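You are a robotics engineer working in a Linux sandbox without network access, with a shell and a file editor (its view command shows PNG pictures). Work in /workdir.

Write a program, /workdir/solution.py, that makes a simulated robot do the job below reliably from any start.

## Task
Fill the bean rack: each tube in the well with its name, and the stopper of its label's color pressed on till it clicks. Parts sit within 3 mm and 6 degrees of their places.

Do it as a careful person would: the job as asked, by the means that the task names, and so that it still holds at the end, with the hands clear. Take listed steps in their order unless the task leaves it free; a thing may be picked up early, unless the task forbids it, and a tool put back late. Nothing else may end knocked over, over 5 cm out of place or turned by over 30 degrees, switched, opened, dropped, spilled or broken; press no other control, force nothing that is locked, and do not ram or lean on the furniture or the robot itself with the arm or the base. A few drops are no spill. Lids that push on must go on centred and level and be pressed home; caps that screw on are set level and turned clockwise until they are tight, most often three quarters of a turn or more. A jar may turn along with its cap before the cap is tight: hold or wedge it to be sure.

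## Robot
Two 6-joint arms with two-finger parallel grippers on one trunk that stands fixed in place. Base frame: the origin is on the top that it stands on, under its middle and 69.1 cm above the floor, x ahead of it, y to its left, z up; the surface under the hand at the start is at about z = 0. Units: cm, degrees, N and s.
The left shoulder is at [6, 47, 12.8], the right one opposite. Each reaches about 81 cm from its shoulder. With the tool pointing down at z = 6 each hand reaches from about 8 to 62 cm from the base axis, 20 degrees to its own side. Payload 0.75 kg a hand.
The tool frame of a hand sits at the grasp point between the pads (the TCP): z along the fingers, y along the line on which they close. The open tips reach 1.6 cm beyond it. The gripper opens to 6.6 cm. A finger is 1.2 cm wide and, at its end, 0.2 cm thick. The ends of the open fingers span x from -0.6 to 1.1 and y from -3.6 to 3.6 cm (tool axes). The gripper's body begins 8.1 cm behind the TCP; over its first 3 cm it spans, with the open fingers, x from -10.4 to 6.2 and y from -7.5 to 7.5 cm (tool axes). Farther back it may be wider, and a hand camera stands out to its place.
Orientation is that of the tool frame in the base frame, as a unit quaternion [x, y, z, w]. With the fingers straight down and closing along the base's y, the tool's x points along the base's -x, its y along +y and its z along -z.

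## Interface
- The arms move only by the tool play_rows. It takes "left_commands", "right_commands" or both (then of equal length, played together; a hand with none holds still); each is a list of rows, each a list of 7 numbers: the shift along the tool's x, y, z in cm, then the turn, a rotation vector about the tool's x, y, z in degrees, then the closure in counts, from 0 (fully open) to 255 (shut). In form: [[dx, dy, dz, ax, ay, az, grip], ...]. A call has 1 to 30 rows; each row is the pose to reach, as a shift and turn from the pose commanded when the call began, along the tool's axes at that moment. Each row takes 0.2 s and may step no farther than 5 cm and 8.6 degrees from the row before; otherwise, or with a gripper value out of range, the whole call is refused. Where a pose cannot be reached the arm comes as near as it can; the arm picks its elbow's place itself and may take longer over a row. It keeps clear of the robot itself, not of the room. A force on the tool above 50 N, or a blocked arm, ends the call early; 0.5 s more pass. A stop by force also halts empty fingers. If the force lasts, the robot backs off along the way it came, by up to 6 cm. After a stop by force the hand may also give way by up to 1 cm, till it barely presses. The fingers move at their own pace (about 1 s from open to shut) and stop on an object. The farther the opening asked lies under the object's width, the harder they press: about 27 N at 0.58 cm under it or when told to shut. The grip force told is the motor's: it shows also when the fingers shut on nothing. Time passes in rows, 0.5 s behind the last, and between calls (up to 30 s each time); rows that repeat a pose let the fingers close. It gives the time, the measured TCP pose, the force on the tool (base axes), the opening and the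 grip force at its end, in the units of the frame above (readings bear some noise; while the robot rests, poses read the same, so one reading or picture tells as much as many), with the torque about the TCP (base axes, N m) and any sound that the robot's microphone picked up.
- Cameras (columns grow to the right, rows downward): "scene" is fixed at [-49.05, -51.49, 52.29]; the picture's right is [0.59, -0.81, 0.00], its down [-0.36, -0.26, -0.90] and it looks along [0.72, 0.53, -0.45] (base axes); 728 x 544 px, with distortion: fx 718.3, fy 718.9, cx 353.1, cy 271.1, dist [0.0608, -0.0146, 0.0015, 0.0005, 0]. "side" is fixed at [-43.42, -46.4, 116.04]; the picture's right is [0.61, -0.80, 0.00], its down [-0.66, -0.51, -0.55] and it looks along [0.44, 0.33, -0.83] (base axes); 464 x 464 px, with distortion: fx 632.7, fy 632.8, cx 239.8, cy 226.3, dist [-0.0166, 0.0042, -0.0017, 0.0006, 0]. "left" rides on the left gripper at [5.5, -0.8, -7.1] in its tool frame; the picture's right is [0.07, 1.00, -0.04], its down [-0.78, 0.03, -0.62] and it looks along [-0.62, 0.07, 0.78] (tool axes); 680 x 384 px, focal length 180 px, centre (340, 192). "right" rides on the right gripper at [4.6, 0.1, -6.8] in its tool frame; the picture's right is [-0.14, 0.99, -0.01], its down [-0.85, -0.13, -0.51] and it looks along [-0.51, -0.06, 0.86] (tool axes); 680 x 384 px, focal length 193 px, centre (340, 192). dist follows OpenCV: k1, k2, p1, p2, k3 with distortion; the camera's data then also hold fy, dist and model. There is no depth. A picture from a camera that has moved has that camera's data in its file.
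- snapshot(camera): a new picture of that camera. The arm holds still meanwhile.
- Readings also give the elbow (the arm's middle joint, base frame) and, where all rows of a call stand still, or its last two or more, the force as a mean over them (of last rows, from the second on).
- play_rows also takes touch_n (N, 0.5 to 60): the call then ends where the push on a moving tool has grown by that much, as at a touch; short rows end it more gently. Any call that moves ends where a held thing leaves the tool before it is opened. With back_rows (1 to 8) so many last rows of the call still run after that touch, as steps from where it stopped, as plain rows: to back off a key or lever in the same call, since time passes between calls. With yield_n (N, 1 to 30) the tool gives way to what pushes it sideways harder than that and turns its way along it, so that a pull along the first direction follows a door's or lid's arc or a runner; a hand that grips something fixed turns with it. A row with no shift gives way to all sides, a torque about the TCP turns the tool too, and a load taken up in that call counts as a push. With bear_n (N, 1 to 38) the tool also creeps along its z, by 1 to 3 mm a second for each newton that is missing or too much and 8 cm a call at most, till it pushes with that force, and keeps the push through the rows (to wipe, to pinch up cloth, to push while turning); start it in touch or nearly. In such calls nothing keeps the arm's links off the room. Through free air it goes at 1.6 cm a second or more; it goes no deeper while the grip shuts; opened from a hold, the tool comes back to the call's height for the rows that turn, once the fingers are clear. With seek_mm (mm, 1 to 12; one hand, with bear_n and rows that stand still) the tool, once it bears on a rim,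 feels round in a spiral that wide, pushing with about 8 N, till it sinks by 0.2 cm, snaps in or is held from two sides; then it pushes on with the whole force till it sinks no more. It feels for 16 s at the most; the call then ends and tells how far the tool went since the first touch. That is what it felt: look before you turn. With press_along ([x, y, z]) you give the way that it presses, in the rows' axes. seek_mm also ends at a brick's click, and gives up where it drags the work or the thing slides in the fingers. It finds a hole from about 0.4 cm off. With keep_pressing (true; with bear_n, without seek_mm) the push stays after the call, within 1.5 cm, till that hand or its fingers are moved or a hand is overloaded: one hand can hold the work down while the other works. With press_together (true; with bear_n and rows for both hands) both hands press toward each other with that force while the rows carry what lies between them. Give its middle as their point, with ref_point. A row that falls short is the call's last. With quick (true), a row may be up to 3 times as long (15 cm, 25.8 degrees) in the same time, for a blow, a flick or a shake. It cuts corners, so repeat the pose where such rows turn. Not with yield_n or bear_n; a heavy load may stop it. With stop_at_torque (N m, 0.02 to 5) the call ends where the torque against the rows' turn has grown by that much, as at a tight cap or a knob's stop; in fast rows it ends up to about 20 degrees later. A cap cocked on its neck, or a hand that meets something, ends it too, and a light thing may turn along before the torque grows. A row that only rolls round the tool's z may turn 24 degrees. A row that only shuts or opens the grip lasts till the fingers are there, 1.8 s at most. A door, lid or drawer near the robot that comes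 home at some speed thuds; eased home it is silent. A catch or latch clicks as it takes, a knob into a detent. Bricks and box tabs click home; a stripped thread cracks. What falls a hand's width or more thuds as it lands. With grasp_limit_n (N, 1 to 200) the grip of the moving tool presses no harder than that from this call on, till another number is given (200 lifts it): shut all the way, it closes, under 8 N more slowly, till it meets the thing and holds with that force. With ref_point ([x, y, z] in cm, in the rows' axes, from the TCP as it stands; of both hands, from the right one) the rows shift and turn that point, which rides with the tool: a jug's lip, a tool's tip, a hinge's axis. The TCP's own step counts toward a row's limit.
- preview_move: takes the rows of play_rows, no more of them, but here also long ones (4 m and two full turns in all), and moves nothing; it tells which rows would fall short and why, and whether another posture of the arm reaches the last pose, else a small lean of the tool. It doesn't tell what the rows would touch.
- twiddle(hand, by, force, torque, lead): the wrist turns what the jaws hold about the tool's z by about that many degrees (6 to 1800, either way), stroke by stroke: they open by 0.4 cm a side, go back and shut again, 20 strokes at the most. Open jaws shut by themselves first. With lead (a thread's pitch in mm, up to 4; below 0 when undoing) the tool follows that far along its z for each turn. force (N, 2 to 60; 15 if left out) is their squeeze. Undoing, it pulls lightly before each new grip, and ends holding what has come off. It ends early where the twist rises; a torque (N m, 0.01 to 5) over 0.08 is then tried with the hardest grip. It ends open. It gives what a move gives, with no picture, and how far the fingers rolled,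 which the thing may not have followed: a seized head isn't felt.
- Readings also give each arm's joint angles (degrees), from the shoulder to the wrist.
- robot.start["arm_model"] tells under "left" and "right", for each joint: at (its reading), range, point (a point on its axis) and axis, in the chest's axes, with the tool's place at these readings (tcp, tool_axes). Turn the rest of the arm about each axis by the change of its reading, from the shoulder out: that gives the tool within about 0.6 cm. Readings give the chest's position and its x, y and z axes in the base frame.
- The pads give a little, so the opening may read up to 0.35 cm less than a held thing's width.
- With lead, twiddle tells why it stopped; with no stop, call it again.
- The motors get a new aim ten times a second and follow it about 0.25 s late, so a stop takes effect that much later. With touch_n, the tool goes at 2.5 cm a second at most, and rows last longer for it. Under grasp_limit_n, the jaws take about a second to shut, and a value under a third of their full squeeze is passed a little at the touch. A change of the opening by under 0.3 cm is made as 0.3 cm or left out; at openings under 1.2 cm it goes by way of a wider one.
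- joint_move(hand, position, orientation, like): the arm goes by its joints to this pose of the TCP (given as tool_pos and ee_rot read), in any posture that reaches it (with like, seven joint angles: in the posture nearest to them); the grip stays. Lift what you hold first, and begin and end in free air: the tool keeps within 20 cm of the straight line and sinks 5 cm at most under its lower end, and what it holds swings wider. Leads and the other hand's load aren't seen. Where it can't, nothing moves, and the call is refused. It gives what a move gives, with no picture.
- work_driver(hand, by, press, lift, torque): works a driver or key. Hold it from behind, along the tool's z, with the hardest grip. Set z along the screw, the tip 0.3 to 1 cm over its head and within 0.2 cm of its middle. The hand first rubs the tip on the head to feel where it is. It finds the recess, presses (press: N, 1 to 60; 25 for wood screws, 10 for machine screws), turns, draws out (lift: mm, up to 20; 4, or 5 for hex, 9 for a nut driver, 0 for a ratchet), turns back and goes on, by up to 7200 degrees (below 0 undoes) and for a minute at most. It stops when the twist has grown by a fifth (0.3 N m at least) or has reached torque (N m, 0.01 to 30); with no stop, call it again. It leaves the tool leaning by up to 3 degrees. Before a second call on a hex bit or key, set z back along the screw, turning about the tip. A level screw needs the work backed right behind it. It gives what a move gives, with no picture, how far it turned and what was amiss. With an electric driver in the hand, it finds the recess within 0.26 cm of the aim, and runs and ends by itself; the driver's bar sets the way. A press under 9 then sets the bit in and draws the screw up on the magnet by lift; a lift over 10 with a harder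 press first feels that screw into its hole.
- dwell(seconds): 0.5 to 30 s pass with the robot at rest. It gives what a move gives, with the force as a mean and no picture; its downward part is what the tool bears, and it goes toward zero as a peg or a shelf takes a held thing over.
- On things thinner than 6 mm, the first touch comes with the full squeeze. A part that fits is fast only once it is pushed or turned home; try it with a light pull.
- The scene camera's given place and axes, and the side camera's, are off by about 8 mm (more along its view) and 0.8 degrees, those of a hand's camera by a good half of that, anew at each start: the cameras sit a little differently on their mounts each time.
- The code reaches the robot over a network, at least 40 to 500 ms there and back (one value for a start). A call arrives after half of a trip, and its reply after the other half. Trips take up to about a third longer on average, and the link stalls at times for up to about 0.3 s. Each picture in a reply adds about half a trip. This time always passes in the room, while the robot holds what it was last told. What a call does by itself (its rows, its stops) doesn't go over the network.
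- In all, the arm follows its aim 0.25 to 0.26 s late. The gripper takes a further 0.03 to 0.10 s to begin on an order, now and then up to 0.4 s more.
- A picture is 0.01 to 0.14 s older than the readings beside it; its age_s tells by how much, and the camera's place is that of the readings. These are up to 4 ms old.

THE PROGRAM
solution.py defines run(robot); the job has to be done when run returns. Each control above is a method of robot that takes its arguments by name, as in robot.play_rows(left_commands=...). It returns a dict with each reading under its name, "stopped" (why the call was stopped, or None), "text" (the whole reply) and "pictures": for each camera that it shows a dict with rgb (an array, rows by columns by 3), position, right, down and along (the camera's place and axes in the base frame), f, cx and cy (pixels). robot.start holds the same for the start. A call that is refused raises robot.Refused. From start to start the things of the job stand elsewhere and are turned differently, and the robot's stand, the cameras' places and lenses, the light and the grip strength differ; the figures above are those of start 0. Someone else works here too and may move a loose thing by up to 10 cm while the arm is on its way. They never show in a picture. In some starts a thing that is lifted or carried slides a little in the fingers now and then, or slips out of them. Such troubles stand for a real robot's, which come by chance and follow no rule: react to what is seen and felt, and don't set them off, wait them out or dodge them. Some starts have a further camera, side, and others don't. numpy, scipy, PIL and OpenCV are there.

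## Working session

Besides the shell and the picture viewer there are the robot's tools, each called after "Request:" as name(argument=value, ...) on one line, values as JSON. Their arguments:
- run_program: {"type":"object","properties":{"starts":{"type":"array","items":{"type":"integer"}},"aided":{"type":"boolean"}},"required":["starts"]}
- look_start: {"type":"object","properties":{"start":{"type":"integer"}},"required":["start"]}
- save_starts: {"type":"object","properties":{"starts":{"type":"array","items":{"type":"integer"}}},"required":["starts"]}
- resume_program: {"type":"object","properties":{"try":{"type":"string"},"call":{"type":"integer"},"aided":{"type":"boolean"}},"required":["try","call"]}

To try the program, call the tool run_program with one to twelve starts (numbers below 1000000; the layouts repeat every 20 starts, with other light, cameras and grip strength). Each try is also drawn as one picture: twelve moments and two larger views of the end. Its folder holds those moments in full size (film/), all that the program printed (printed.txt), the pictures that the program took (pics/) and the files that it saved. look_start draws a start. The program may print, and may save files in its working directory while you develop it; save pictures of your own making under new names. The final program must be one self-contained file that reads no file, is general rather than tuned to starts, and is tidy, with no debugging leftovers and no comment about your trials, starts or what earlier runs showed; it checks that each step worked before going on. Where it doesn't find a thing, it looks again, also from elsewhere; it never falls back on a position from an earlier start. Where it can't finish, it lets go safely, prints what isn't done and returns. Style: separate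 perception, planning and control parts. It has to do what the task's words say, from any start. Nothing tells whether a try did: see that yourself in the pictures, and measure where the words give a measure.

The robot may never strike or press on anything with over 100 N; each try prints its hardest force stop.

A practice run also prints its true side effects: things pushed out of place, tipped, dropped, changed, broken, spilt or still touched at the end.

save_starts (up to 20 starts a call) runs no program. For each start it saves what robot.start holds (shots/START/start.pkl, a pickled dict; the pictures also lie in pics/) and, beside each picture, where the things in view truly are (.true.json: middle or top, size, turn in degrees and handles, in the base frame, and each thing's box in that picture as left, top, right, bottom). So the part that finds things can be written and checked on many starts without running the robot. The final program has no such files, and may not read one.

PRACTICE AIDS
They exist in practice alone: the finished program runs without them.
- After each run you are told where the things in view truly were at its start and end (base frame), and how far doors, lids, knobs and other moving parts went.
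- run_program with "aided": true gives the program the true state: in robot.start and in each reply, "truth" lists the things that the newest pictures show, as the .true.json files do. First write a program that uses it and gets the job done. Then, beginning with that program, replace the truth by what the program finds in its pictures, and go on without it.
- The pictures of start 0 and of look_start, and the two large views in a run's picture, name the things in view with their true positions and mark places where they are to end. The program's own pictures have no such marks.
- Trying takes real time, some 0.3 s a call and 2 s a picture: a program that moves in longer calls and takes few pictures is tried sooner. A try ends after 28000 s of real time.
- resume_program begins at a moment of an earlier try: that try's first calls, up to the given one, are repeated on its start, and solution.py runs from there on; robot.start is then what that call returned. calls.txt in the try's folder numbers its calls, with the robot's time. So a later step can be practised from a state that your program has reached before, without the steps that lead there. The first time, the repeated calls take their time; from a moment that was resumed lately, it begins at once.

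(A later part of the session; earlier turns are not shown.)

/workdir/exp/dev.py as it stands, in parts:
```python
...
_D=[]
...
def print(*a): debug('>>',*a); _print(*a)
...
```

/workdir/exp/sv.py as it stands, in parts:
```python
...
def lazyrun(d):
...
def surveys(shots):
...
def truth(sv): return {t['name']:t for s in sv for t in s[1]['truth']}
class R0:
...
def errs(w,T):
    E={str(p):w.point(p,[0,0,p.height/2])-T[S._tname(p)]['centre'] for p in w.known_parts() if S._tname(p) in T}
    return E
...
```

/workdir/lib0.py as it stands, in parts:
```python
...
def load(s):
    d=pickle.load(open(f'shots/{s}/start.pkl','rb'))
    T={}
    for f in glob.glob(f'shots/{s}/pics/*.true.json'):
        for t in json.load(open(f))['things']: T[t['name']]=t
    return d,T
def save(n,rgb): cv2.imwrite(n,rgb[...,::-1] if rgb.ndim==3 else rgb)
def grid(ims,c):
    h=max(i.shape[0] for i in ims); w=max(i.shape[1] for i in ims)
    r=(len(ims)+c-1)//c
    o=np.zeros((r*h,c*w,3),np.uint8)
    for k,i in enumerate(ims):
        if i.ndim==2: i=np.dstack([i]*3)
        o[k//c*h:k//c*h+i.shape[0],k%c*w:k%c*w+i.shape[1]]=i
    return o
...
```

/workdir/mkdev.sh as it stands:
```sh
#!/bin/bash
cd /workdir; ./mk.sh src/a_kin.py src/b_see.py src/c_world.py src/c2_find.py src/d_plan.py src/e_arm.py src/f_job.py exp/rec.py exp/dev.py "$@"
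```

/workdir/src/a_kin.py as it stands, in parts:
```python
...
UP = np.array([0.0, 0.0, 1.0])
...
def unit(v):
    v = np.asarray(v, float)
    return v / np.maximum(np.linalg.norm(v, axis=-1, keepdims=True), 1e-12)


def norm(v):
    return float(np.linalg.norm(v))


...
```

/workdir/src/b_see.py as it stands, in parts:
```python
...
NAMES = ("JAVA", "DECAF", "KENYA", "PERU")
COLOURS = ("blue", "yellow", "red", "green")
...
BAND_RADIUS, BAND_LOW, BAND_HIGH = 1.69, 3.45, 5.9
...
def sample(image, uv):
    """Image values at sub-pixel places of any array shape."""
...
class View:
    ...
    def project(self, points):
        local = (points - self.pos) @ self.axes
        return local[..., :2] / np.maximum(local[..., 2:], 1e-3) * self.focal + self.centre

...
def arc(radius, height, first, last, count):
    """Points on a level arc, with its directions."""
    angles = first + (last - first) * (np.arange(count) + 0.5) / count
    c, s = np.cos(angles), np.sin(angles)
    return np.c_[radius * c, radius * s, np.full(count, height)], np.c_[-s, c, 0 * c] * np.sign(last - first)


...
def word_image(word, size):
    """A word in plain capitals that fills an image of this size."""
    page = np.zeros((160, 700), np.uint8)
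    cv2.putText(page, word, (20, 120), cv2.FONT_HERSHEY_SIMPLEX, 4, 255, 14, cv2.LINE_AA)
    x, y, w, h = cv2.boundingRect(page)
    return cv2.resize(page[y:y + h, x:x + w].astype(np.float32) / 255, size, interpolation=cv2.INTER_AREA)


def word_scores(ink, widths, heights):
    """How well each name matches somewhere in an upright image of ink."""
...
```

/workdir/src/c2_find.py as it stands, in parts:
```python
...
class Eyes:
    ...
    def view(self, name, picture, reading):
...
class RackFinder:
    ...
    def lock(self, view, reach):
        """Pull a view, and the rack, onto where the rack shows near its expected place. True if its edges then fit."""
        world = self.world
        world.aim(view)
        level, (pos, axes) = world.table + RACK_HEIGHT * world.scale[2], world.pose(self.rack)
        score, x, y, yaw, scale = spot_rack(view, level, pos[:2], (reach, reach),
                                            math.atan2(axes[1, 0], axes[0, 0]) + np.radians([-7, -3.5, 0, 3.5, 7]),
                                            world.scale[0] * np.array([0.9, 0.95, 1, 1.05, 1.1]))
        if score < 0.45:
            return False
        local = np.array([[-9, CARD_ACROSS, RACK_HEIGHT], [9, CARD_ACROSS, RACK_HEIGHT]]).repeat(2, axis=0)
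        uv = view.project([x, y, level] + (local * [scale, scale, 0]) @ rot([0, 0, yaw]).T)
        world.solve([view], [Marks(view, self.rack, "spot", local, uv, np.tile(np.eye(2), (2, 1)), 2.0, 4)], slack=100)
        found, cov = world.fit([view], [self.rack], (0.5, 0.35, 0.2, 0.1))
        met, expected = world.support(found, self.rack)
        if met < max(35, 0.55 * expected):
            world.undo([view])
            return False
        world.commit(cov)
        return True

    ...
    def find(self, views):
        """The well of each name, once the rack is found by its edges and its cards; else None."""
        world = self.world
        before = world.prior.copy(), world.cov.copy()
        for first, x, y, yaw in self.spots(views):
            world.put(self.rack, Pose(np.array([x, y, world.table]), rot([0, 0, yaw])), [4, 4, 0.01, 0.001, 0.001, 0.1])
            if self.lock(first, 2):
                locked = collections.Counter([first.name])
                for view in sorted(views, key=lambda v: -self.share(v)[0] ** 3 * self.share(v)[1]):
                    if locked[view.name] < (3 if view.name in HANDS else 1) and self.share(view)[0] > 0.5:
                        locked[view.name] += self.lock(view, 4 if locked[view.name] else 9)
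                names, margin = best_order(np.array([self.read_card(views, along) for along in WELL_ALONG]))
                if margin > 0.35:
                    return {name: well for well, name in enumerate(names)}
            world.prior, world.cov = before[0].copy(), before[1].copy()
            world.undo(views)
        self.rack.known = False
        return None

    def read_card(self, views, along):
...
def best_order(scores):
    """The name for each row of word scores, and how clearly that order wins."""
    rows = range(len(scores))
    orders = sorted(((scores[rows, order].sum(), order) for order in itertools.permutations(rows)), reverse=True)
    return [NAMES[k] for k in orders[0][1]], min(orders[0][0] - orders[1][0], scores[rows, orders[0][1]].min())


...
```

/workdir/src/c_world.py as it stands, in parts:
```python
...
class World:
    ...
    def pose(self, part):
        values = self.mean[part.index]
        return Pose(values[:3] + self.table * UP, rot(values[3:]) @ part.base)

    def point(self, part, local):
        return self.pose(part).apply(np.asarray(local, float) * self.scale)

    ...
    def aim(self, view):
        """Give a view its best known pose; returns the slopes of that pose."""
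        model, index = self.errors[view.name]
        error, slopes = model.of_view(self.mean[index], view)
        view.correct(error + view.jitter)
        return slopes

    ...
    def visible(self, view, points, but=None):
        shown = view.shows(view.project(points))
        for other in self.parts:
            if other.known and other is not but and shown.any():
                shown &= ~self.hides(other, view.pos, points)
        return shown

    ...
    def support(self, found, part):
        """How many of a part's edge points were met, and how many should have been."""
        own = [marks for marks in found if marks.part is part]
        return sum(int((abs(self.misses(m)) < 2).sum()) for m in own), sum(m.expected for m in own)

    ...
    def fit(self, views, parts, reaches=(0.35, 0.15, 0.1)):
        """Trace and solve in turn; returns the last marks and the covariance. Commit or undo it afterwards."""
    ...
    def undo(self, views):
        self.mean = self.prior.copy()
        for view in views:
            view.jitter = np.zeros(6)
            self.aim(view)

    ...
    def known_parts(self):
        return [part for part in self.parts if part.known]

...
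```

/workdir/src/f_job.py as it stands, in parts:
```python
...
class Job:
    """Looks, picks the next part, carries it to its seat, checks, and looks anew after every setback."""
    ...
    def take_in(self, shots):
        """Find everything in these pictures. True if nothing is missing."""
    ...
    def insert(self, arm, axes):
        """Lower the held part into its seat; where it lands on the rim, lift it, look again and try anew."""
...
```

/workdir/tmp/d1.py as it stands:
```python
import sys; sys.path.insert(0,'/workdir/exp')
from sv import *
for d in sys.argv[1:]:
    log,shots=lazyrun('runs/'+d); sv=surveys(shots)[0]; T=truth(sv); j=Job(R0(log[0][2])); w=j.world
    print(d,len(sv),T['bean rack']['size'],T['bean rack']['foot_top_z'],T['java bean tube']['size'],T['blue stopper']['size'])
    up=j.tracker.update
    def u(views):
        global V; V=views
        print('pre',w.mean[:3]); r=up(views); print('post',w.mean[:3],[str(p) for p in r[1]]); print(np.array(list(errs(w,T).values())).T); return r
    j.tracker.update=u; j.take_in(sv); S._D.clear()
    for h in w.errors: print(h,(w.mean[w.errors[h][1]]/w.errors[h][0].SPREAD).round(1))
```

```bash
cd /workdir && export OPENBLAS_NUM_THREADS=1 && python - <<'P'
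s=open('src/c2_find.py').read()
s=s.replace('''        world = self.world
        found, _ = world.fit(views, world.known_parts(), (0.35, 0.15))
''','''        world = self.world
        outset = world.mean.copy()
        found, _ = world.fit(views, world.known_parts(), (0.35, 0.15))
''')
s=s.replace('''        world.undo(views)
        found, cov = world.fit(views, seen)
''','''        world.undo(views)
        world.mean = outset
        found, cov = world.fit(views, seen)
''')
open('src/c2_find.py','w').write(s)
s=open('tmp/d1.py').read()
s=s.replace("print('pre',w.mean[:3]); ","").replace("; print(np.array(list(errs(w,T).values())).T)","")
s=s.replace("S._D.clear()","print([l.split('[')[1].split(']')[0] for l in S._D]); S._D.clear(); print(np.array(list(errs(w,T).values())).T)")
s=s.replace("print(h,(w","print(h,np.sum([w.support([m for m in j.tracker.found if m.view.name==h],p) for p in w.parts],axis=0),(w")
open('tmp/d1.py','w').write(s)
P
./mkdev.sh; timeout 500 python tmp/d1.py 008_start0 009_start1 009_start2 009_start3 009_start4 009_start5 009_start6
```

```text
1953 solution.py
008_start0 14 [24.6, 8.9, 3.4] [0.0, 3.3] [3.4, 3.4, 9.3] [3.8, 3.8, 2.5]
post [0.09 0.98 1.03] []
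post [-0.05  0.98  1.06] []
['0.8  0.76', '0.71 0.69', '0.78 0.74', '0.83 0.8 ', '0.46', '0.75', '0.61', '0.65']
[[ 0.05 -0.04 -0.02  0.03  0.1   0.05  0.17  0.01  0.1 ]
 [ 0.21  0.21  0.18  0.13  0.16  0.14  0.13  0.13  0.15]
 [ 0.04  0.07  0.03  0.01  0.01 -0.09 -0.09 -0.07 -0.1 ]]
scene [399 454] [-0.8 -0.7  0.2 -0.1 -0.5  0.2]
side [368 440] [-0.3 -0.1  0.3  0.1 -0.3 -0.1]
left [1328 1612] [ 0.1  0.2 -0.1  0.9 -0.2  0.  -0.  -0.5 -0.1 -0.2  0.1  0.6 -0.4 -0.   0.  -0.1  0.6  0.  -0.1  1.1 -0.1]
right [1248 1497] [ 0.8 -0.  -0.1 -0.1 -0.3 -0.3 -0.6 -0.2 -0.4  0.9  0.3 -0.6  0.1 -0.3  0.  -0.   0.1  0.  -1.5 -0.1 -0.1]
009_start1 14 [24.2, 8.7, 3.1] [-0.1, 3.0] [3.4, 3.4, 8.5] [3.8, 3.8, 2.3]
post [0.17 0.96 0.93] []
post [-0.14  0.96  0.98] []
['0.81 0.78', '0.67 0.66', '0.81 0.78', '0.85 0.83', '0.56', '0.57', '0.57', '0.59']
[[ 0.15  0.26  0.14  0.26  0.06  0.13  0.28  0.07  0.26]
 [ 0.08 -0.02  0.01 -0.03  0.16  0.18  0.17  0.12  0.01]
 [ 0.02  0.05  0.03  0.05  0.02 -0.05 -0.06 -0.05 -0.03]]
scene [425 472] [-0.9  0.5 -0.2 -0.6 -0.2 -0.8]
side [323 448] [-0.6  0.1  1.2  0.6  0.4 -0.2]
left [1145 1531] [-0.8  0.3 -0.3  1.  -0.2 -0.3  0.5 -0.1 -0.4 -0.1 -1.1  1.6 -0.2 -0.3 -0.  -0.3 -0.1  0.  -0.7  0.9 -0.3]
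right [1353 1710] [ 2.1 -0.4 -0.1  0.2  0.7 -1.  -2.  -0.2 -0.5  1.8  1.2 -0.7 -0.3 -0.3 -0.   0.1  0.2 -0.   1.   0.4 -0.1]
009_start2 14 [25.9, 9.3, 3.0] [-0.6, 2.4] [3.6, 3.6, 8.2] [4.0, 4.0, 2.2]
post [-0.51  1.03  0.91] []
post [-0.72  1.03  0.95] []
['0.8  0.78', '0.7  0.68', '0.78 0.75', '0.84 0.82', '0.52', '0.65', '0.61', '0.59']
[[ 0.29  0.31  0.01  0.37  0.31  0.1   0.42  0.46  0.29]
 [ 0.23  0.39  0.19  0.48  0.06  0.17  0.22  0.25  0.14]
 [-0.1  -0.05 -0.09 -0.05 -0.07 -0.15 -0.14 -0.08 -0.14]]
scene [361 406] [0.9 0.4 0.6 1.7 0.4 0.6]
side [346 444] [ 0.7  0.5 -0.3 -0.2  0.3  0.2]
left [1199 1559] [ 0.4  0.6 -0.1  0.1 -0.2  0.5 -1.  -0.  -0.   0.6  0.3 -0.3  0.1 -0.  -0.  -0.1  0.1  0.1 -0.9 -0.5  0. ]
right [1294 1659] [-0.8 -0.9  0.2  0.1  1.1 -0.6 -1.1 -0.6 -0.5  2.2 -1.3  0.5 -0.5 -0.3  0.  -0.1 -0.1 -0.1  0.7  1.2  0.1]
009_start3 14 [24.5, 8.8, 3.1] [-0.1, 3.0] [3.4, 3.4, 8.5] [3.8, 3.8, 2.3]
post [-0.03  0.98  0.94] []
post [-0.18  0.98  0.97] []
['0.71 0.67', '0.7  0.67', '0.85 0.82', '0.84 0.81', '0.51', '0.65', '0.64', '0.52']
[[ 0.21  0.12  0.16  0.17  0.09  0.22  0.11  0.14  0.16]
 [ 0.1   0.1   0.11  0.09  0.13  0.14  0.1   0.1   0.06]
 [-0.03 -0.   -0.01 -0.02  0.01 -0.06 -0.13 -0.07 -0.06]]
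scene [400 478] [-0.6 -0.1  1.  -0.9 -0.5 -1. ]
side [375 448] [ 0.9  0.5 -1.  -0.1 -0.4 -0.5]
left [1294 1522] [-1.3  0.2 -0.   0.4  0.  -0.1  0.2  0.1 -0.2 -0.1 -0.9  0.1 -0.  -0.1 -0.  -0.1 -0.2  0.  -0.5 -0.5 -0. ]
right [1204 1662] [ 0.8 -0.3  0.1 -0.1 -0.4 -0.5 -1.   0.   0.1  1.1  0.2 -0.5 -0.1  0.1  0.   0.3 -0.2 -0.2  0.7  0.1 -0.1]
009_start4 14 [24.0, 8.6, 3.3] [-0.8, 2.4] [3.4, 3.4, 9.0] [3.7, 3.7, 2.4]
post [-0.77  0.96  0.98] []
post [-0.87  0.95  1.02] []
['0.83 0.8 ', '0.75 0.73', '0.79 0.76', '0.82 0.79', '0.66', '0.68', '0.59', '0.59']
[[ 0.25  0.27  0.25  0.26  0.32  0.26  0.24  0.29  0.3 ]
 [-0.01  0.   -0.03  0.01 -0.07 -0.07  0.02 -0.03 -0.03]
 [-0.05 -0.07 -0.09 -0.08 -0.08 -0.09 -0.09 -0.1  -0.11]]
scene [400 463] [ 0.5 -0.3  0.6 -1.2 -1.   0.6]
side [421 452] [-0.1 -0.5 -0.1  0.3  0.5 -0.6]
left [1357 1793] [ 0.3  0.4  0.2  0.3  0.   0.2 -0.3  0.  -0.1  0.7 -0.2 -1.8 -0.1 -0.   0.   0.2  0.1 -0.1  0.3 -0.5  0.3]
right [1282 1582] [-0.2  0.1 -0.   0.3  1.  -0.1 -0.1 -0.1 -0.3 -0.1 -0.3 -0.6 -0.2 -0.2 -0.  -0.1  0.5 -0.  -0.5 -0.4 -0.1]
009_start5 14 [24.8, 8.9, 3.5] [-0.9, 2.6] [3.5, 3.5, 9.5] [3.9, 3.9, 2.6]
post [-0.66  0.99  1.03] []
post [-0.86  0.99  1.09] []
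['0.84 0.81', '0.71 0.71', '0.79 0.77', '0.8  0.78', '0.59', '0.7', '0.66', '0.59']
[[ 0.39  0.35  0.44  0.37  0.37  0.46  0.39  0.4   0.39]
 [ 0.08 -0.04  0.02  0.02 -0.02  0.    0.1   0.05  0.01]
 [ 0.06  0.07  0.   -0.    0.04 -0.04  0.18 -0.05 -0.04]]
scene [391 457] [-0.4 -0.2  0.2  1.2 -1.4 -1.2]
side [379 460] [ 0.4 -0.6  0.1  0.  -0.2 -0.4]
left [1423 1748] [-0.6  0.2  0.1 -0.   1.2 -0.   0.  -0.4 -0.8  0.  -0.9 -0.8 -0.1 -0.6  0.  -0.2  0.1 -0.1 -0.2  1.   0.1]
right [1590 1961] [ 1.   0.1  0.2 -0.5  0.  -0.2 -0.5 -0.2 -0.6  0.3  0.3 -0.2  0.2 -0.3 -0.   0.6  0.5 -0.2 -0.1  0.9 -0. ]
009_start6 14 [23.4, 8.4, 3.4] [-0.8, 2.6] [3.3, 3.3, 9.3] [3.7, 3.7, 2.5]
post [-0.45  0.93  1.02] []
post [-0.57  0.93  1.05] []
['0.84 0.82', '0.73 0.72', '0.79 0.76', '0.82 0.79', '0.63', '0.65', '0.61', '0.56']
[[ 0.47  0.58  0.43  0.38  0.46  0.49  0.5   0.39  0.47]
 [ 0.07  0.07  0.02 -0.03  0.12  0.12  0.1   0.09  0.03]
 [ 0.21  0.28  0.29  0.26  0.26  0.22  0.19  0.29  0.19]]
scene [272 330] [ 0.  -0.6  0.   0.1  1.3  0.3]
side [363 455] [ 1.3 -0.5 -0.9  1.  -0.1  0.2]
left [1307 1569] [ 0.   0.   0.3  0.2 -0.9  0.2 -0.4  0.2  0.2  0.2 -0.6  0.  -0.1  0.1  0.   0.5  0.1 -0.2 -0.4  1.1 -0. ]
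right [1268 1593] [-0.5  0.3  0.4 -0.4 -0.8  0.3  0.5  0.2 -0.3 -0.4 -1.1 -1.3  0.3 -0.2 -0.   0.7  0.6 -0.2  0.5 -0.5 -0.2]
```

```bash
cd /workdir && grep -n -B3 -A14 ">> Look" runs/009_start4/debug.txt | cut -c1-150; echo; grep -n -m1 -B22 -A22 ">> Look" runs/009_start5/debug.txt | cut -c1-170; grep -h -E "press|snap" runs/009_start[3456]/debug.txt | head -50
```

```text
105-green stopper left cost 0.3 lean 0 None t 320.1
106-   look 243 stopper 32/32 [ 0.37 -0.07 -0.03] tilt 0|0 
107-   look 245 stopper 0/0 [ 3.47 -7.57 -0.02] tilt 0|0 missed green stopper
108:>> Looking again, as the green stopper is not where it was.
109-   find blue tube [0.57 0.5 ] (array([31.6,  7.4, -0.2]), array([-0., -0.,  1.]))
110-   find yellow tube [0.59 0.53] (array([31.1, 13. , -0.2]), array([-0., -0.,  1.]))
111-   find red tube [0.56 0.5 ] (array([32.7, -4.1, -0.1]), array([0., 0., 1.]))
112-   find green tube [0.52 0.47] (array([32.1,  1.5, -0.2]), array([0., 0., 1.]))
113-   find blue stopper [0.82 0.73] (array([31.6,  7.4,  8. ]), array([-0., -0.,  1.]))
114-   find yellow stopper [0.74 0.67] (array([31., 13.,  8.]), array([ 0., -0.,  1.]))
115-   find red stopper [0.78 0.71] (array([32.6, -4.1,  8. ]), array([ 0., -0.,  1.]))
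116-   find green stopper [0.   0.   0.81 0.74] (array([13.8, 20.6, -0.8]), array([ 0., -0.,  1.]))
117-green stopper left cost 0.3 lean 0 None t 373.5
118-   look 276 stopper 32/32 [ 0.35 -0.05 -0.02] tilt 0|0 
119-   look 278 stopper 29/32 [ 0.33 -0.02 -0.02] tilt 0|0 
120-   look 281 stopper 27/32 [ 0.33 -0.03 -0.02] tilt 0|0 
121-   grip -0.2 [-0.03  0.09 -0.13]
122-   look 284 stopper 19/19 [ 0.37 -0.08  0.02] tilt 0|0 

90-   look 205 rack 70/70 [ 0.2  -0.08  0.39] stopper 16/17 [ 0.2  -0.1   0.37] tilt 0|2 
91-   look 208 rack 60/61 [ 0.2  -0.08  0.38] stopper 16/17 [ 0.24 -0.09  0.43] tilt 0|2 
92-   in [ 0.1  -0.    0.25] [5.6 7.3 4.1]
93-   ! snap None
94-   press 6 [-0.12 -0.12 -0.17] [-0.1  -0.36  6.9 ]
95-   look 221 stopper 28/28 [ 0.2  -0.15  0.4 ] tilt 1|0 
96-green stopper right cost 1.5 lean 20 None t 319.1
97-   look 223 stopper 32/32 [ 0.19 -0.21  0.32] tilt 0|0 
98-   look 225 stopper 28/28 [ 0.17 -0.21  0.32] tilt 0|0 
99-   look 228 stopper 25/30 [ 0.19 -0.2   0.32] tilt 0|0 
100-   grip -0.25 [ 0.13 -0.09 -0.1 ]
101-   look 231 stopper 17/18 [ 0.28 -0.05  0.33] tilt 2|1 
102-   look 234 rack 54/61 [ 0.2  -0.09  0.38] stopper 16/16 [ 0.18 -0.12  0.44] tilt 1|1 
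103-   look 237 rack 40/48 [ 0.2  -0.08  0.38] stopper 20/20 [ 0.22 -0.14  0.41] tilt 0|2 
104-   in [ 0.1  -0.04  0.36] [4.3 3.5 1.9]
105-   press 6 [-0.14 -0.12 -0.18] [2.6  2.48 6.46]
106-   press 12 [-0.14 -0.02 -0.28] [-4.84 -3.57 11.97]
107-   ! snap None
108-   press 18 [-0.1  -0.04 -0.38] [-4.88 -3.78 18.85]
109-   look 252 stopper 27/28 [ 0.31 -0.13  0.42] tilt 1|0 
110-yellow stopper left cost 21.8 lean -40 [14.  10.  -0.5] t 359.3
111-   look 255 stopper 0/0 [ 0.44 -0.52  0.27] tilt 90|90 
112:>> Looking again, as the yellow stopper is not where it was.
113-   find blue tube [0.54 0.47] (array([40.5,  4.6,  0.1]), array([-0., -0.,  1.]))
114-   find yellow tube [0.63 0.56] (array([39.1, 10.4,  0.1]), array([-0., -0.,  1.]))
115-   find red tube [0.55 0.43] (array([42. , -1.1,  0.1]), array([-0., -0.,  1.]))
116-   find green tube [0.5  0.45] (array([43.5, -6.9,  0.1]), array([-0., -0.,  1.]))
117-   find blue stopper [0.83 0.75] (array([40.5,  4.6,  8.7]), array([-0.,  0.,  1.]))
118-   find yellow stopper [0.63 0.7 ] (array([11.1, 16.8,  1.3]), array([ 0.65, -0.76, -0.  ]))
119-   find red stopper [0.79 0.71] (array([42. , -1.1,  8.7]), array([-0.,  0.,  1.]))
120-   find green stopper [0.82 0.74] (array([43.5, -6.9,  8.7]), array([0., 0., 1.]))
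121-yellow stopper left cost 6.6 lean -40 [20.    8.   -0.53] t 419.6
122-   look 287 stopper 0/0 [ 0.24 -0.25  0.32] tilt 90|90 
123->> Looking again, as the yellow stopper is not where it was.
124-   find blue tube [0.51 0.45] (array([40.5,  4.6,  0.1]), array([-0., -0.,  1.]))
125-   find yellow tube [0.62 0.55] (array([39.1, 10.4,  0.1]), array([-0., -0.,  1.]))
126-   find red tube [0.56 0.44] (array([42. , -1.1,  0.1]), array([-0., -0.,  1.]))
127-   find green tube [0.51 0.46] (array([43.5, -6.9,  0.1]), array([-0., -0.,  1.]))
128-   find blue stopper [0.85 0.77] (array([40.5,  4.6,  8.7]), array([-0.,  0.,  1.]))
129-   find yellow stopper [0.7  0.61] (array([11.1, 16.7,  1.4]), array([ 0.66, -0.75,  0.  ]))
130-   find red stopper [0.82 0.74] (array([42. , -1.1,  8.7]), array([-0.,  0.,  1.]))
131-   find green stopper [0.82 0.74] (array([43.5, -6.9,  8.8]), array([0., 0., 1.]))
132-yellow stopper left cost 6.6 lean -40 [20.    8.   -0.52] t 492.3
133-   look 320 stopper 0/0 [ 0.22 -0.25  0.35] tilt 90|90 
134->> Looking again, as the yellow stopper is not where it was.
   press 6 [ 0.03  0.02 -0.04] [ 1.53  5.41 12.01]
   press 12 [ 0.01 -0.03 -0.05] [ 0.12  1.36 15.38]
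   press 18 [ 0.   -0.02 -0.07] [-0.28  2.06 21.9 ]
   press 8 [-0.03  0.02 -0.01] [ 1.78  1.62 16.19]
   press 15 [-0.04  0.03 -0.03] [ 2.58  3.64 24.6 ]
   ! snap None
   press 21 [-0.07  0.01 -0.11] [ 1.07  0.42 28.46]
   press 6 [-0.05 -0.09 -0.18] [0.68 0.72 6.99]
   press 12 [-0.07 -0.11 -0.2 ] [-1.23 -3.76 13.54]
   press 18 [-0.07 -0.11 -0.21] [-1.06 -2.63 20.32]
   press 8 [-0.03 -0.01 -0.06] [ 1.34  5.17 15.35]
   press 15 [-0.03  0.   -0.08] [ 1.72  5.88 23.47]
   ! snap None
   press 21 [-0.01 -0.06 -0.18] [ 1.58  5.27 28.19]
   press 6 [-0.01  0.02 -0.01] [-0.21  0.97  9.11]
   press 12 [-0.02  0.   -0.02] [-2.09  5.02 16.7 ]
   press 18 [ 0.    0.   -0.03] [-0.68  2.57 23.22]
   press 8 [-0.1   0.1  -0.13] [ 3.12 -6.11  7.93]
   press 15 [-0.12  0.13 -0.14] [ 2.35 -5.13 15.48]
   press 21 [-0.11  0.15 -0.15] [-2.38  4.86 17.8 ]
   ! snap None
   press 27 [-0.12  0.1  -0.25] [-4.05  8.04 23.65]
   press 6 [-0.04 -0.02 -0.08] [ 2.26 -6.61  8.21]
   press 12 [-0.04  0.01 -0.08] [-0.87  1.08 10.6 ]
   press 18 [-0.03  0.01 -0.1 ] [ 1.07 -4.4  20.11]
   press 8 [ 0.02  0.   -0.02] [-0.48  0.92 12.83]
   press 15 [ 0.01 -0.02 -0.03] [ 0.64  3.53 21.9 ]
   ! snap None
   press 21 [-0.04 -0.04 -0.14] [-0.21  0.15 25.51]
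   press 6 [ 0.    0.03 -0.13] [2.66 7.35 9.22]
   ! snap None
   press 12 [-0.01 -0.02 -0.21] [ 1.34  3.07 14.02]
   press 6 [-0.06  0.1  -0.23] [-2.57  2.67  8.07]
   ! snap None
   press 12 [-0.08  0.04 -0.31] [-3.61  4.33 15.06]
   press 6 [ 0.03 -0.02 -0.03] [-3.08  5.17  9.34]
   ! snap None
   press 12 [ 0.02 -0.03 -0.12] [ 1.11 -3.03 18.82]
   press 6 [ 0.02  0.1  -0.28] [-4.95  9.09  5.68]
   ! snap None
   press 12 [ 0.09  0.13 -0.43] [-0.45  1.3  14.  ]
   press 6 [ 0.02  0.05 -0.26] [-2.06  2.62  8.29]
   ! snap None
   press 12 [ 0.    0.03 -0.37] [ 1.53 -0.73 16.28]
   ! snap None
   press 6 [-0.12 -0.12 -0.17] [-0.1  -0.36  6.9 ]
   press 6 [-0.14 -0.12 -0.18] [2.6  2.48 6.46]
   press 12 [-0.14 -0.02 -0.28] [-4.84 -3.57 11.97]
   ! snap None
   press 18 [-0.1  -0.04 -0.38] [-4.88 -3.78 18.85]
```

```bash
cd /workdir && grep -n -m1 -A10 "^yellow stopper" runs/009_start5/debug.txt | cut -c1-150; grep -n "cost" runs/009_start5/debug.txt | head -12; grep -h -E "^   (in|down)" runs/009_start[456]/debug.txt | awk '{printf "%s | ", $0} NR%3==0 {print ""}' | tr -s ' '
```

```text
76:yellow stopper right cost 7.8 lean 52 [12.   16.   -0.48] t 245.1
77-   look 173 stopper 28/28 [ 0.21 -0.07  0.63] tilt 180|0 
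78-   look 175 stopper 28/28 [ 0.15 -0.07  0.62] tilt 180|0 
79-   look 178 stopper 28/28 [ 0.16 -0.06  0.63] tilt 180|0 
80-   grip -0.25 [-0.17 -0.09 -0.24]
81-   look 181 stopper 17/17 [0.22 0.01 0.62] tilt 179|1 
82-   look 186 stopper 16/17 [ 0.49 -0.43  0.34] tilt 90|90 
83-   look 192 stopper 24/24 [ 0.58 -0.65  0.42] tilt 90|90 
84-red stopper right cost 1.1 lean 20 None t 282.6
85-   look 194 stopper 32/32 [ 0.24 -0.18  0.33] tilt 0|0 
86-   look 196 stopper 28/28 [ 0.25 -0.18  0.33] tilt 0|0 
9:blue tube right cost 1.3 lean 20 None t 49.2
25:red tube right cost 1.1 lean 10 None t 103.6
39:green tube right cost 0.5 lean 10 None t 142.5
52:yellow tube left cost 0.2 lean 0 None t 176.2
63:blue stopper left cost 0.3 lean 10 None t 209.7
76:yellow stopper right cost 7.8 lean 52 [12.   16.   -0.48] t 245.1
84:red stopper right cost 1.1 lean 20 None t 282.6
96:green stopper right cost 1.5 lean 20 None t 319.1
110:yellow stopper left cost 21.8 lean -40 [14.  10.  -0.5] t 359.3
121:yellow stopper left cost 6.6 lean -40 [20.    8.   -0.53] t 419.6
132:yellow stopper left cost 6.6 lean -40 [20.    8.   -0.52] t 492.3
143:yellow stopper left cost 6.6 lean -40 [20.    8.   -0.51] t 564.9
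 in [0.12 0.25 0.85] [1.8 3.3 7.5] | in [0.06 0.05 0.34] [ 1. -0.1 4.5] | down [0.02 0.07 0.19] [1.9 3.3 5.6] | 
 in [-0.05 0.08 0.06] [ 1. -0.7 2.8] | down [0.01 0.11 0.2 ] [ 1. -1.6 9.7] | in [ 0.05 -0.02 1.28] [ 2.7 -6.9 0.8] | 
 in [-0.07 0.01 0.34] [ 0.1 -0.3 2. ] | down [0. 0.08 0.2 ] [-1.9 3. 4. ] | in [-0.04 0.04 0.22] [ 2.3 -1.5 2.9] | 
 down [-0.01 -0.04 0.24] [ 3. -3.3 10.8] | in [-0.04 0.06 0.08] [-3.4 -6.6 -1. ] | in [0.07 0.16 0.1 ] [2.3 7.7 3.9] | 
 in [0.04 0.04 0.3 ] [-0.2 -1.9 3.5] | in [ 0.1 -0.01 0.14] [-2.4 3. 3.1] | in [-0.08 -0.03 0.39] [ 0.7 -3.5 3.8] | 
 in [ 0.11 -0.01 1.02] [ 0.9 1.8 -1.3] | in [-0.04 -0.03 0.42] [3.6 5.8 2. ] | down [-0.02 -0.02 0.47] [0.7 1. 3.7] | 
 in [-0.03 -0.04 -0.31] [14.7 16.9 0.4] | down [-0.02 0. 0.3 ] [11.2 12.8 3.3] | in [ 0.07 -0.07 -0.05] [2.5 2. 3.5] | 
 down [ 0.07 -0.05 0.31] [1.7 2. 7.7] | in [ 0.11 0.05 -0.04] [ 1.6 -1.2 3.6] | down [0.03 0.01 0.24] [ 2.5 -1.7 7.3] | 
 in [-0.05 -0.21 0.35] [ 2.6 -2.4 4.6] | in [ 0.1 -0. 0.25] [5.6 7.3 4.1] | in [ 0.1 -0.04 0.36] [4.3 3.5 1.9] | 
 in [-0.03 -0.05 0.06] [1.5 3. 3.9] | down [-0.02 0.01 0.25] [1.9 3.4 6.9] | in [0.03 0.02 0.79] [-0.8 0.8 12.2] | 
 in [0.06 0.07 0.11] [0.2 0. 3.8] | down [0.06 0.08 0.21] [ 1.8 -2.1 8.4] | in [0.01 0.01 0.25] [ 0.1 -0.4 3.5] | 
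 down [ 0.03 -0.02 0.25] [ 1. -3.1 7. ] | in [-0.06 0.04 -0.11] [ 0.4 -2.1 2.9] | down [-0.01 -0.04 0.2 ] [ 0.5 -0.1 10.3] | 
 in [-0.01 -0.02 0.12] [ 1.7 -1.6 4.3] | in [0.04 0.05 0.04] [ 1. -1.2 4.2] | in [ 0.09 -0.03 0.1 ] [ 1.7 -1.7 6.5] | 
 in [ 0.2 -0.06 0.25] [-3.3 -4.2 1. ] | 
```

```bash
cd /workdir && sed -n '9,22p;36,50p' runs/009_start4/debug.txt | cut -c1-170; sed -n '9,38p' runs/009_start5/debug.txt | cut -c1-170
```

```text
yellow tube right cost 2.5 lean 30 None t 47.7
   look 31 tube 51/56 [ 0.27 -0.03 -0.1 ] tilt 0|0 
   look 33 tube 50/56 [ 0.28 -0.05 -0.08] tilt 0|0 
   look 36 tube 40/56 [ 0.27 -0.05 -0.08] tilt 0|0 
   grip -0.11 [ 0.07 -0.08 -0.08]
   look 39 tube 37/49 [ 0.19 -0.16 -0.05] tilt 1|1 missed green tube
   slide? (32, 47) (31, 48) [-0.03  0.01 -0.24]
   look 42 rack 23/28 [ 0.28 -0.07 -0.03] tube 32/47 [ 0.33 -0.05 -0.04] tilt 1|1 
   slide? (35, 47) (39, 48) [-0.05  0.01 -0.01]
   look 46 rack 34/36 [ 0.29 -0.07 -0.02] tube 37/47 [ 0.34 -0.08 -0.02] tilt 0|0 
   in [0.12 0.25 0.85] [1.8 3.3 7.5]
   slide? (35, 48) (36, 48) [ 0.2   0.01 -0.11]
   look 53 rack 33/35 [ 0.3  -0.03 -0.03] tube 35/48 [ 0.41 -0.03 -0.03] tilt 2|2 
   in [0.06 0.05 0.34] [ 1.  -0.1  4.5]
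red tube left cost 0.4 lean 10 None t 135.5
   look 92 tube 42/56 [ 0.32  0.   -0.05] tilt 0|0 
   look 94 tube 45/56 [ 0.28  0.01 -0.05] tilt 0|0 
   look 97 tube 51/56 [ 0.28  0.02 -0.04] tilt 0|0 
   grip -0.11 [-0.15  0.13 -0.21]
   look 100 tube 41/43 [0.31 0.03 0.01] tilt 0|0 
   look 103 rack 34/42 [ 0.32 -0.07  0.01] tube 41/42 [ 0.25 -0.03  0.09] tilt 0|1 
   look 106 rack 35/39 [ 0.32 -0.07  0.01] tube 41/43 [ 0.26 -0.02  0.02] tilt 0|0 
   ! None stopped in row 2 (left hand): the force on the tool changed by as much as was asked; the commanded pose now lies on the row's line, as far along as the tool got
   in [ 0.05 -0.02  1.28] [ 2.7 -6.9  0.8]
   look 114 rack 37/41 [ 0.32 -0.07  0.01] tube 40/42 [ 0.23 -0.06  0.08] tilt 0|1 
   in [-0.07  0.01  0.34] [ 0.1 -0.3  2. ]
   down [0.   0.08 0.2 ] [-1.9  3.   4. ]
   look 125 tube 48/56 [ 0.27 -0.05  0.03] tilt 0|0 rack 38/42 [ 0.31 -0.08  0.  ] 
green tube left cost 0.3 lean 0 None t 174.9
blue tube right cost 1.3 lean 20 None t 49.2
   look 31 tube 47/56 [ 0.26 -0.12  0.03] tilt 0|0 
   look 33 tube 50/56 [ 0.22 -0.12  0.03] tilt 0|0 
   look 36 tube 40/56 [ 0.2  -0.12  0.03] tilt 0|0 
   grip -0.13 [-0.03  0.1  -0.21]
   look 39 tube 33/44 [ 0.18 -0.21  0.03] tilt 2|1 
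   look 42 rack 56/56 [ 0.18 -0.11  0.2 ] tube 34/45 [ 0.23 -0.25  0.17] tilt 1|2 
   slide? (33, 45) (33, 45) [-0.02  0.01 -0.  ]
   look 45 rack 61/61 [ 0.18 -0.1   0.19] tube 33/45 [ 0.17 -0.26  0.17] tilt 0|1 
   ! None stopped in row 2 (right hand): the force on the tool changed by as much as was asked; the commanded pose now lies on the row's line, as far along as the tool go
   in [ 0.11 -0.01  1.02] [ 0.9  1.8 -1.3]
   slide? (32, 44) (32, 44) [-0.02  0.   -0.02]
   look 54 rack 60/60 [ 0.18 -0.1   0.19] tube 31/44 [ 0.2  -0.22  0.18] tilt 0|1 
   in [-0.04 -0.03  0.42] [3.6 5.8 2. ]
   down [-0.02 -0.02  0.47] [0.7 1.  3.7]
   look 66 tube 48/56 [ 0.25 -0.17  0.23] tilt 0|0 rack 62/62 [ 0.19 -0.07  0.19] 
red tube right cost 1.1 lean 10 None t 103.6
   look 68 tube 48/56 [ 0.19 -0.13  0.06] tilt 0|0 
   look 70 tube 49/56 [ 0.16 -0.14  0.07] tilt 0|0 
   look 73 tube 46/56 [ 0.16 -0.14  0.08] tilt 0|0 
   grip -0.14 [-0.11 -0.03 -0.13]
   slide? (32, 43) (32, 43) [ 0.05  0.   -0.02]
   look 76 tube 33/44 [ 0.25 -0.08  0.12] tilt 1|1 
   slide? (30, 42) (30, 42) [-0.04 -0.   -0.24]
   look 79 rack 67/67 [ 0.2  -0.09  0.19] tube 30/42 [ 0.23 -0.23  0.26] tilt 2|1 
   slide? (29, 41) (30, 41) [-0.04 -0.02  0.  ]
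   look 82 rack 53/53 [ 0.2  -0.09  0.19] tube 29/42 [ 0.18 -0.26  0.34] tilt 0|1 
   in [-0.03 -0.04 -0.31] [14.7 16.9  0.4]
   down [-0.02  0.    0.3 ] [11.2 12.8  3.3]
   look 94 tube 41/56 [ 0.28 -0.27  0.31] tilt 0|0 rack 70/70 [ 0.21 -0.09  0.19] 
```

```bash
cd /workdir && export OPENBLAS_NUM_THREADS=1 && cat > tmp/mkw.py <<'P'
import sys; sys.path.insert(0,'/workdir/exp')
from sv import *
for d in sys.argv[1:]:
    log,shots=lazyrun('runs/'+d); sv=surveys(shots)[0]; T=truth(sv); j=Job(R0(log[0][2])); w=j.world
    cv=j.clutter.carve
    def u(views):
        global V; V=views
    j.clutter.carve=u; j.take_in(sv)
    for v in V: v.rgb=None
    pickle.dump((w,V,T),open(f'tmp/w_{d}.pkl','wb'))
P
timeout 500 python tmp/mkw.py 008_start0 009_start1 009_start2 009_start3 009_start4 009_start5 009_start6
cat > tmp/d2.py <<'P'
import sys; sys.path.insert(0,'/workdir/exp')
from sv import *
w,V,T=pickle.load(open('tmp/w_009_start4.pkl','rb'))
cols=[]
for c,p in w.tubes.items():
    ang=np.arange(240)*2*np.pi/240; zs=np.linspace(BAND_HIGH,BAND_LOW,48)
    L=np.stack(np.broadcast_arrays(BAND_RADIUS*np.cos(ang),BAND_RADIUS*np.sin(ang),zs[:,None]),-1); P=w.point(p,L); o=[]
    for v in V:
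        w.aim(v); uv=v.project(P); im=sample(v.sharp,uv)
        n=unit(L*[1,1,0]); f=(unit(v.pos-P)*n).sum(-1); ok=(f>0.1)&w.visible(v,P,but=p)
        res=(np.linalg.norm(uv[0]-uv[-1],axis=-1)*ok[24]).max()
        o.append((res,np.clip(im*ok[...,None]*1.5,0,255).astype(np.uint8),v.name))
    o.sort(key=lambda x:-x[0]); print(c,[(round(x[0]),x[2][:2]) for x in o[:8]]); cols.append(grid([x[1] for x in o[:8]],1))
save('tmp/g.png',grid(cols,4))
P
python tmp/d2.py
```

```text
blue [(17, 'sc'), (17, 'ri'), (16, 'le'), (16, 'ri'), (11, 'si'), (10, 'le'), (6, 'ri'), (6, 'le')]
yellow [(30, 'sc'), (11, 'le'), (10, 'si'), (9, 'le'), (9, 'le'), (8, 'ri'), (7, 'le'), (6, 'ri')]
red [(21, 'ri'), (19, 'sc'), (19, 'le'), (14, 'ri'), (11, 'si'), (7, 'le'), (6, 'le'), (6, 'ri')]
green [(23, 'sc'), (21, 'ri'), (11, 'si'), (10, 'le'), (9, 'ri'), (8, 'le'), (7, 'ri'), (7, 'le')]
```

View /workdir/tmp/g.png

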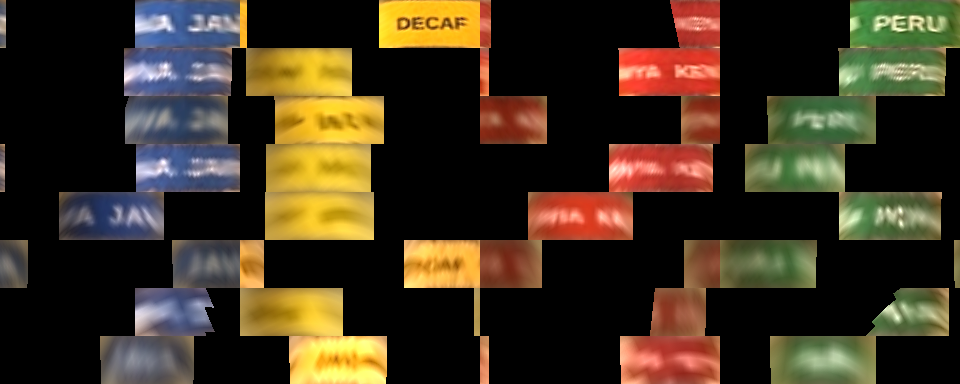

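```bash
cd /workdir && export OPENBLAS_NUM_THREADS=1 && cat > tmp/d3.py <<'P'
import sys; sys.path.insert(0,'/workdir/exp')
from sv import *
def read_label(w,views,tube,WS,HS,POW,verbose=False):
    ring=arc(BAND_RADIUS,0,0,2*math.pi,240)[0]
    points=w.point(tube,ring+np.linspace(0.7,-0.7,28)[:,None,None]*UP+tube.middle*UP)
    normals=unit(ring)@w.pose(tube).axes.T
    total,weights=np.zeros(4),1e-6; ims=[]
    for v in views:
        w.aim(v); uv=v.project(points)
        fine=np.minimum(np.linalg.norm(uv[0]-uv[-1],axis=-1)/28*1.5,np.linalg.norm(uv[14]-np.roll(uv[14],1,0),axis=-1))
        fine=fine*(((v.pos-points[14])*normals).sum(-1)>0)*w.visible(v,points[::9],but=tube).all(axis=0)
        fold=(fine**3).reshape(3,80)
        if (fold.sum(0)>0).mean()<0.95: continue
        ink=sample(v.sharp,uv).mean(-1)*(-1 if tube.colour=='yellow' else 1)
        ink=ink-(ink[:3].mean(0)+ink[-3:].mean(0))/2
        ink=(ink.reshape(28,3,80)*fold).sum(1)/(fold.sum(0)+1e-9)
        ink=np.tile(ink,2).astype(np.float32)
        sc=word_scores(ink-0.7*cv2.GaussianBlur(ink,(0,0),5),WS,HS)
        wt=fine.max()**2*max(sc.max(),0.01)**POW
        total,weights=total+wt*sc,weights+wt; ims.append((wt,cv2.normalize(ink,None,0,255,cv2.NORM_MINMAX).astype(np.uint8)))
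    return total/weights,[i for _,i in sorted(ims,key=lambda x:-x[0])[:2]]
D=[pickle.load(open(f,'rb')) for f in sorted(glob.glob('tmp/w_*.pkl'))]
for WS,HS,POW in (((62,66,70),(13,15,17),2),((62,66,70),(13,15,17),6)):
  rows=[]
  for w,V,T in D:
    V=[v for v in V if v.name!='side']
    R=[read_label(w,V,w.tubes[c],WS,HS,POW) for c in COLOURS]; M=np.array([r[0] for r in R]); rows.append(grid([i for r in R for i in r[1]],8))
    print(best_order(M),np.diag(M),np.diag(M)-(M-np.eye(4)).max(1))
save('tmp/g.png',grid(rows,1))
P
python tmp/d3.py
```

```text
(['JAVA', 'DECAF', 'KENYA', 'PERU'], np.float64(0.13935988181811432)) [0.59 0.58 0.69 0.61] [0.09 0.05 0.15 0.11]
(['JAVA', 'DECAF', 'KENYA', 'PERU'], np.float64(0.2181369826112074)) [0.63 0.48 0.65 0.63] [0.2  0.02 0.13 0.11]
(['JAVA', 'DECAF', 'KENYA', 'PERU'], np.float64(0.24136313710666402)) [0.63 0.6  0.6  0.64] [0.2  0.05 0.1  0.16]
(['JAVA', 'DECAF', 'KENYA', 'PERU'], np.float64(0.16195699918573192)) [0.57 0.61 0.56 0.64] [0.13 0.05 0.04 0.11]
(['JAVA', 'DECAF', 'KENYA', 'PERU'], np.float64(0.25992903799107303)) [0.61 0.77 0.64 0.64] [0.16 0.3  0.1  0.17]
(['JAVA', 'DECAF', 'KENYA', 'PERU'], np.float64(0.24992850383955467)) [0.67 0.65 0.65 0.65] [0.2  0.1  0.12 0.13]
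(['JAVA', 'DECAF', 'KENYA', 'PERU'], np.float64(0.2247379005162342)) [0.62 0.63 0.69 0.59] [0.17 0.11 0.13 0.08]
(['JAVA', 'DECAF', 'KENYA', 'PERU'], np.float64(0.17674896049326616)) [0.61 0.6  0.73 0.66] [0.1  0.08 0.16 0.13]
(['JAVA', 'DECAF', 'KENYA', 'PERU'], np.float64(0.2868729143874247)) [0.68 0.53 0.73 0.65] [0.26 0.04 0.19 0.12]
(['JAVA', 'DECAF', 'KENYA', 'PERU'], np.float64(0.2793953359692898)) [0.71 0.62 0.65 0.68] [0.28 0.05 0.11 0.21]
(['JAVA', 'DECAF', 'KENYA', 'PERU'], np.float64(0.21186883564224956)) [0.61 0.63 0.6  0.72] [0.15 0.07 0.06 0.16]
(['JAVA', 'DECAF', 'KENYA', 'PERU'], np.float64(0.281435420480197)) [0.62 0.86 0.66 0.76] [0.16 0.4  0.12 0.26]
(['JAVA', 'DECAF', 'KENYA', 'PERU'], np.float64(0.3002375735067506)) [0.74 0.71 0.69 0.69] [0.27 0.16 0.14 0.16]
(['JAVA', 'DECAF', 'KENYA', 'PERU'], np.float64(0.2508003867929194)) [0.65 0.66 0.72 0.6 ] [0.19 0.14 0.16 0.09]
```

View /workdir/tmp/g.png

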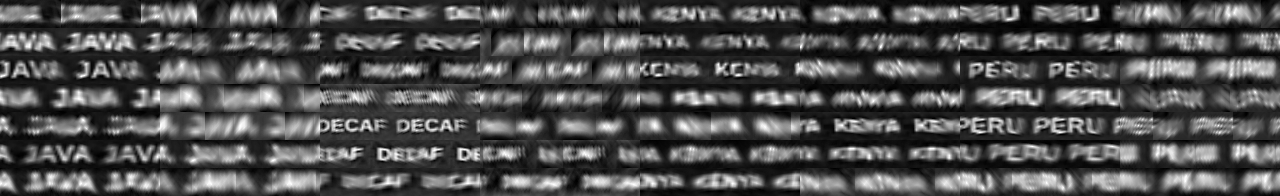

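```bash
cd /workdir && export OPENBLAS_NUM_THREADS=1 && cat > tmp/d3.py <<'P'
import sys; sys.path.insert(0,'/workdir/exp')
from sv import *
def pattern(image):
    image=ndimage.gaussian_filter(image,(G,G),mode=('nearest','wrap'))
    image=image-ndimage.gaussian_filter1d(image,HP,axis=1,mode='wrap')
    return np.fft.rfft2(image/max(norm(image),1e-6))
def read_label(w,views,tube,WS,HS,POW,verbose=False):
    ring=arc(BAND_RADIUS,0,0,2*math.pi,240)[0]
    points=w.point(tube,ring+np.linspace(0.7,-0.7,28)[:,None,None]*UP+tube.middle*UP)
    normals=unit(ring)@w.pose(tube).axes.T
    models=np.array([[pattern(np.pad(word_image(n,(wd,h)),((14-h//2,14-h//2),(0,80-wd)))) for wd in WS for h in HS] for n in NAMES])
    total=np.zeros(models.shape[:2]+(80,))
    for v in views:
        w.aim(v); uv=v.project(points)
        fine=np.minimum(np.linalg.norm(uv[0]-uv[-1],axis=-1)/28*1.5,np.linalg.norm(uv[14]-np.roll(uv[14],1,0),axis=-1))
        fine=fine*(((v.pos-points[14])*normals).sum(-1)>0)*w.visible(v,points[::9],but=tube).all(axis=0)
        fold=(fine**3).reshape(3,80)
        if (fold.sum(0)>0).mean()<0.7: continue
        ink=sample(v.sharp,uv).mean(-1)*(-1 if tube.colour=='yellow' else 1)
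        ink=ink-(ink[:3].mean(0)+ink[-3:].mean(0))/2
        ink=(ink.reshape(28,3,80)*fold).sum(1)/(fold.sum(0)+1e-9)
        c=np.fft.irfft2(pattern(ink)*models.conj())[...,np.r_[-3:4],:].max(-2)
        total+=np.maximum(ndimage.maximum_filter1d(c,7,mode='wrap'),0)**POW
    return total.max((1,2))**(1/POW)
D=[pickle.load(open(f,'rb')) for f in sorted(glob.glob('tmp/w_*.pkl'))]
for WS,HS,POW,G,HP in (((58,61,64,67,70),(14,16),4,1.0,8),((58,61,64,67,70),(14,16),4,1.0,4)):
  for w,V,T in D:
    V=[v for v in V if v.name!='side']
    M=np.array([read_label(w,V,w.tubes[c],WS,HS,POW) for c in COLOURS])
    print(best_order(M)[0]==list(NAMES),round(best_order(M)[1],2),np.diag(M),np.diag(M)-(M-2*np.eye(4)).max(1))
P
python tmp/d3.py
```

```text
True 0.41 [0.66 0.68 0.8  0.81] [0.14 0.18 0.21 0.21]
True 0.35 [0.84 0.59 0.73 0.75] [0.3  0.09 0.16 0.28]
True 0.43 [0.73 0.62 0.77 0.75] [0.25 0.18 0.13 0.27]
True 0.32 [0.59 0.62 0.63 0.68] [0.15 0.18 0.08 0.19]
True 0.4 [0.66 0.89 0.67 0.84] [0.21 0.36 0.16 0.33]
True 0.41 [0.83 0.75 0.77 0.73] [0.26 0.17 0.16 0.24]
True 0.42 [0.61 0.7  0.68 0.76] [0.14 0.24 0.24 0.26]
True 0.26 [0.62 0.55 0.71 0.7 ] [0.12 0.07 0.2  0.2 ]
True 0.31 [0.8  0.5  0.65 0.69] [0.31 0.01 0.11 0.24]
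True 0.27 [0.7  0.52 0.64 0.63] [0.23 0.05 0.08 0.22]
True 0.16 [0.52 0.5  0.5  0.66] [0.12 0.03 0.   0.21]
True 0.24 [0.54 0.86 0.56 0.79] [0.1  0.4  0.09 0.39]
True 0.35 [0.78 0.65 0.66 0.68] [0.3  0.07 0.1  0.26]
True 0.31 [0.52 0.62 0.59 0.68] [0.05 0.08 0.18 0.23]
```

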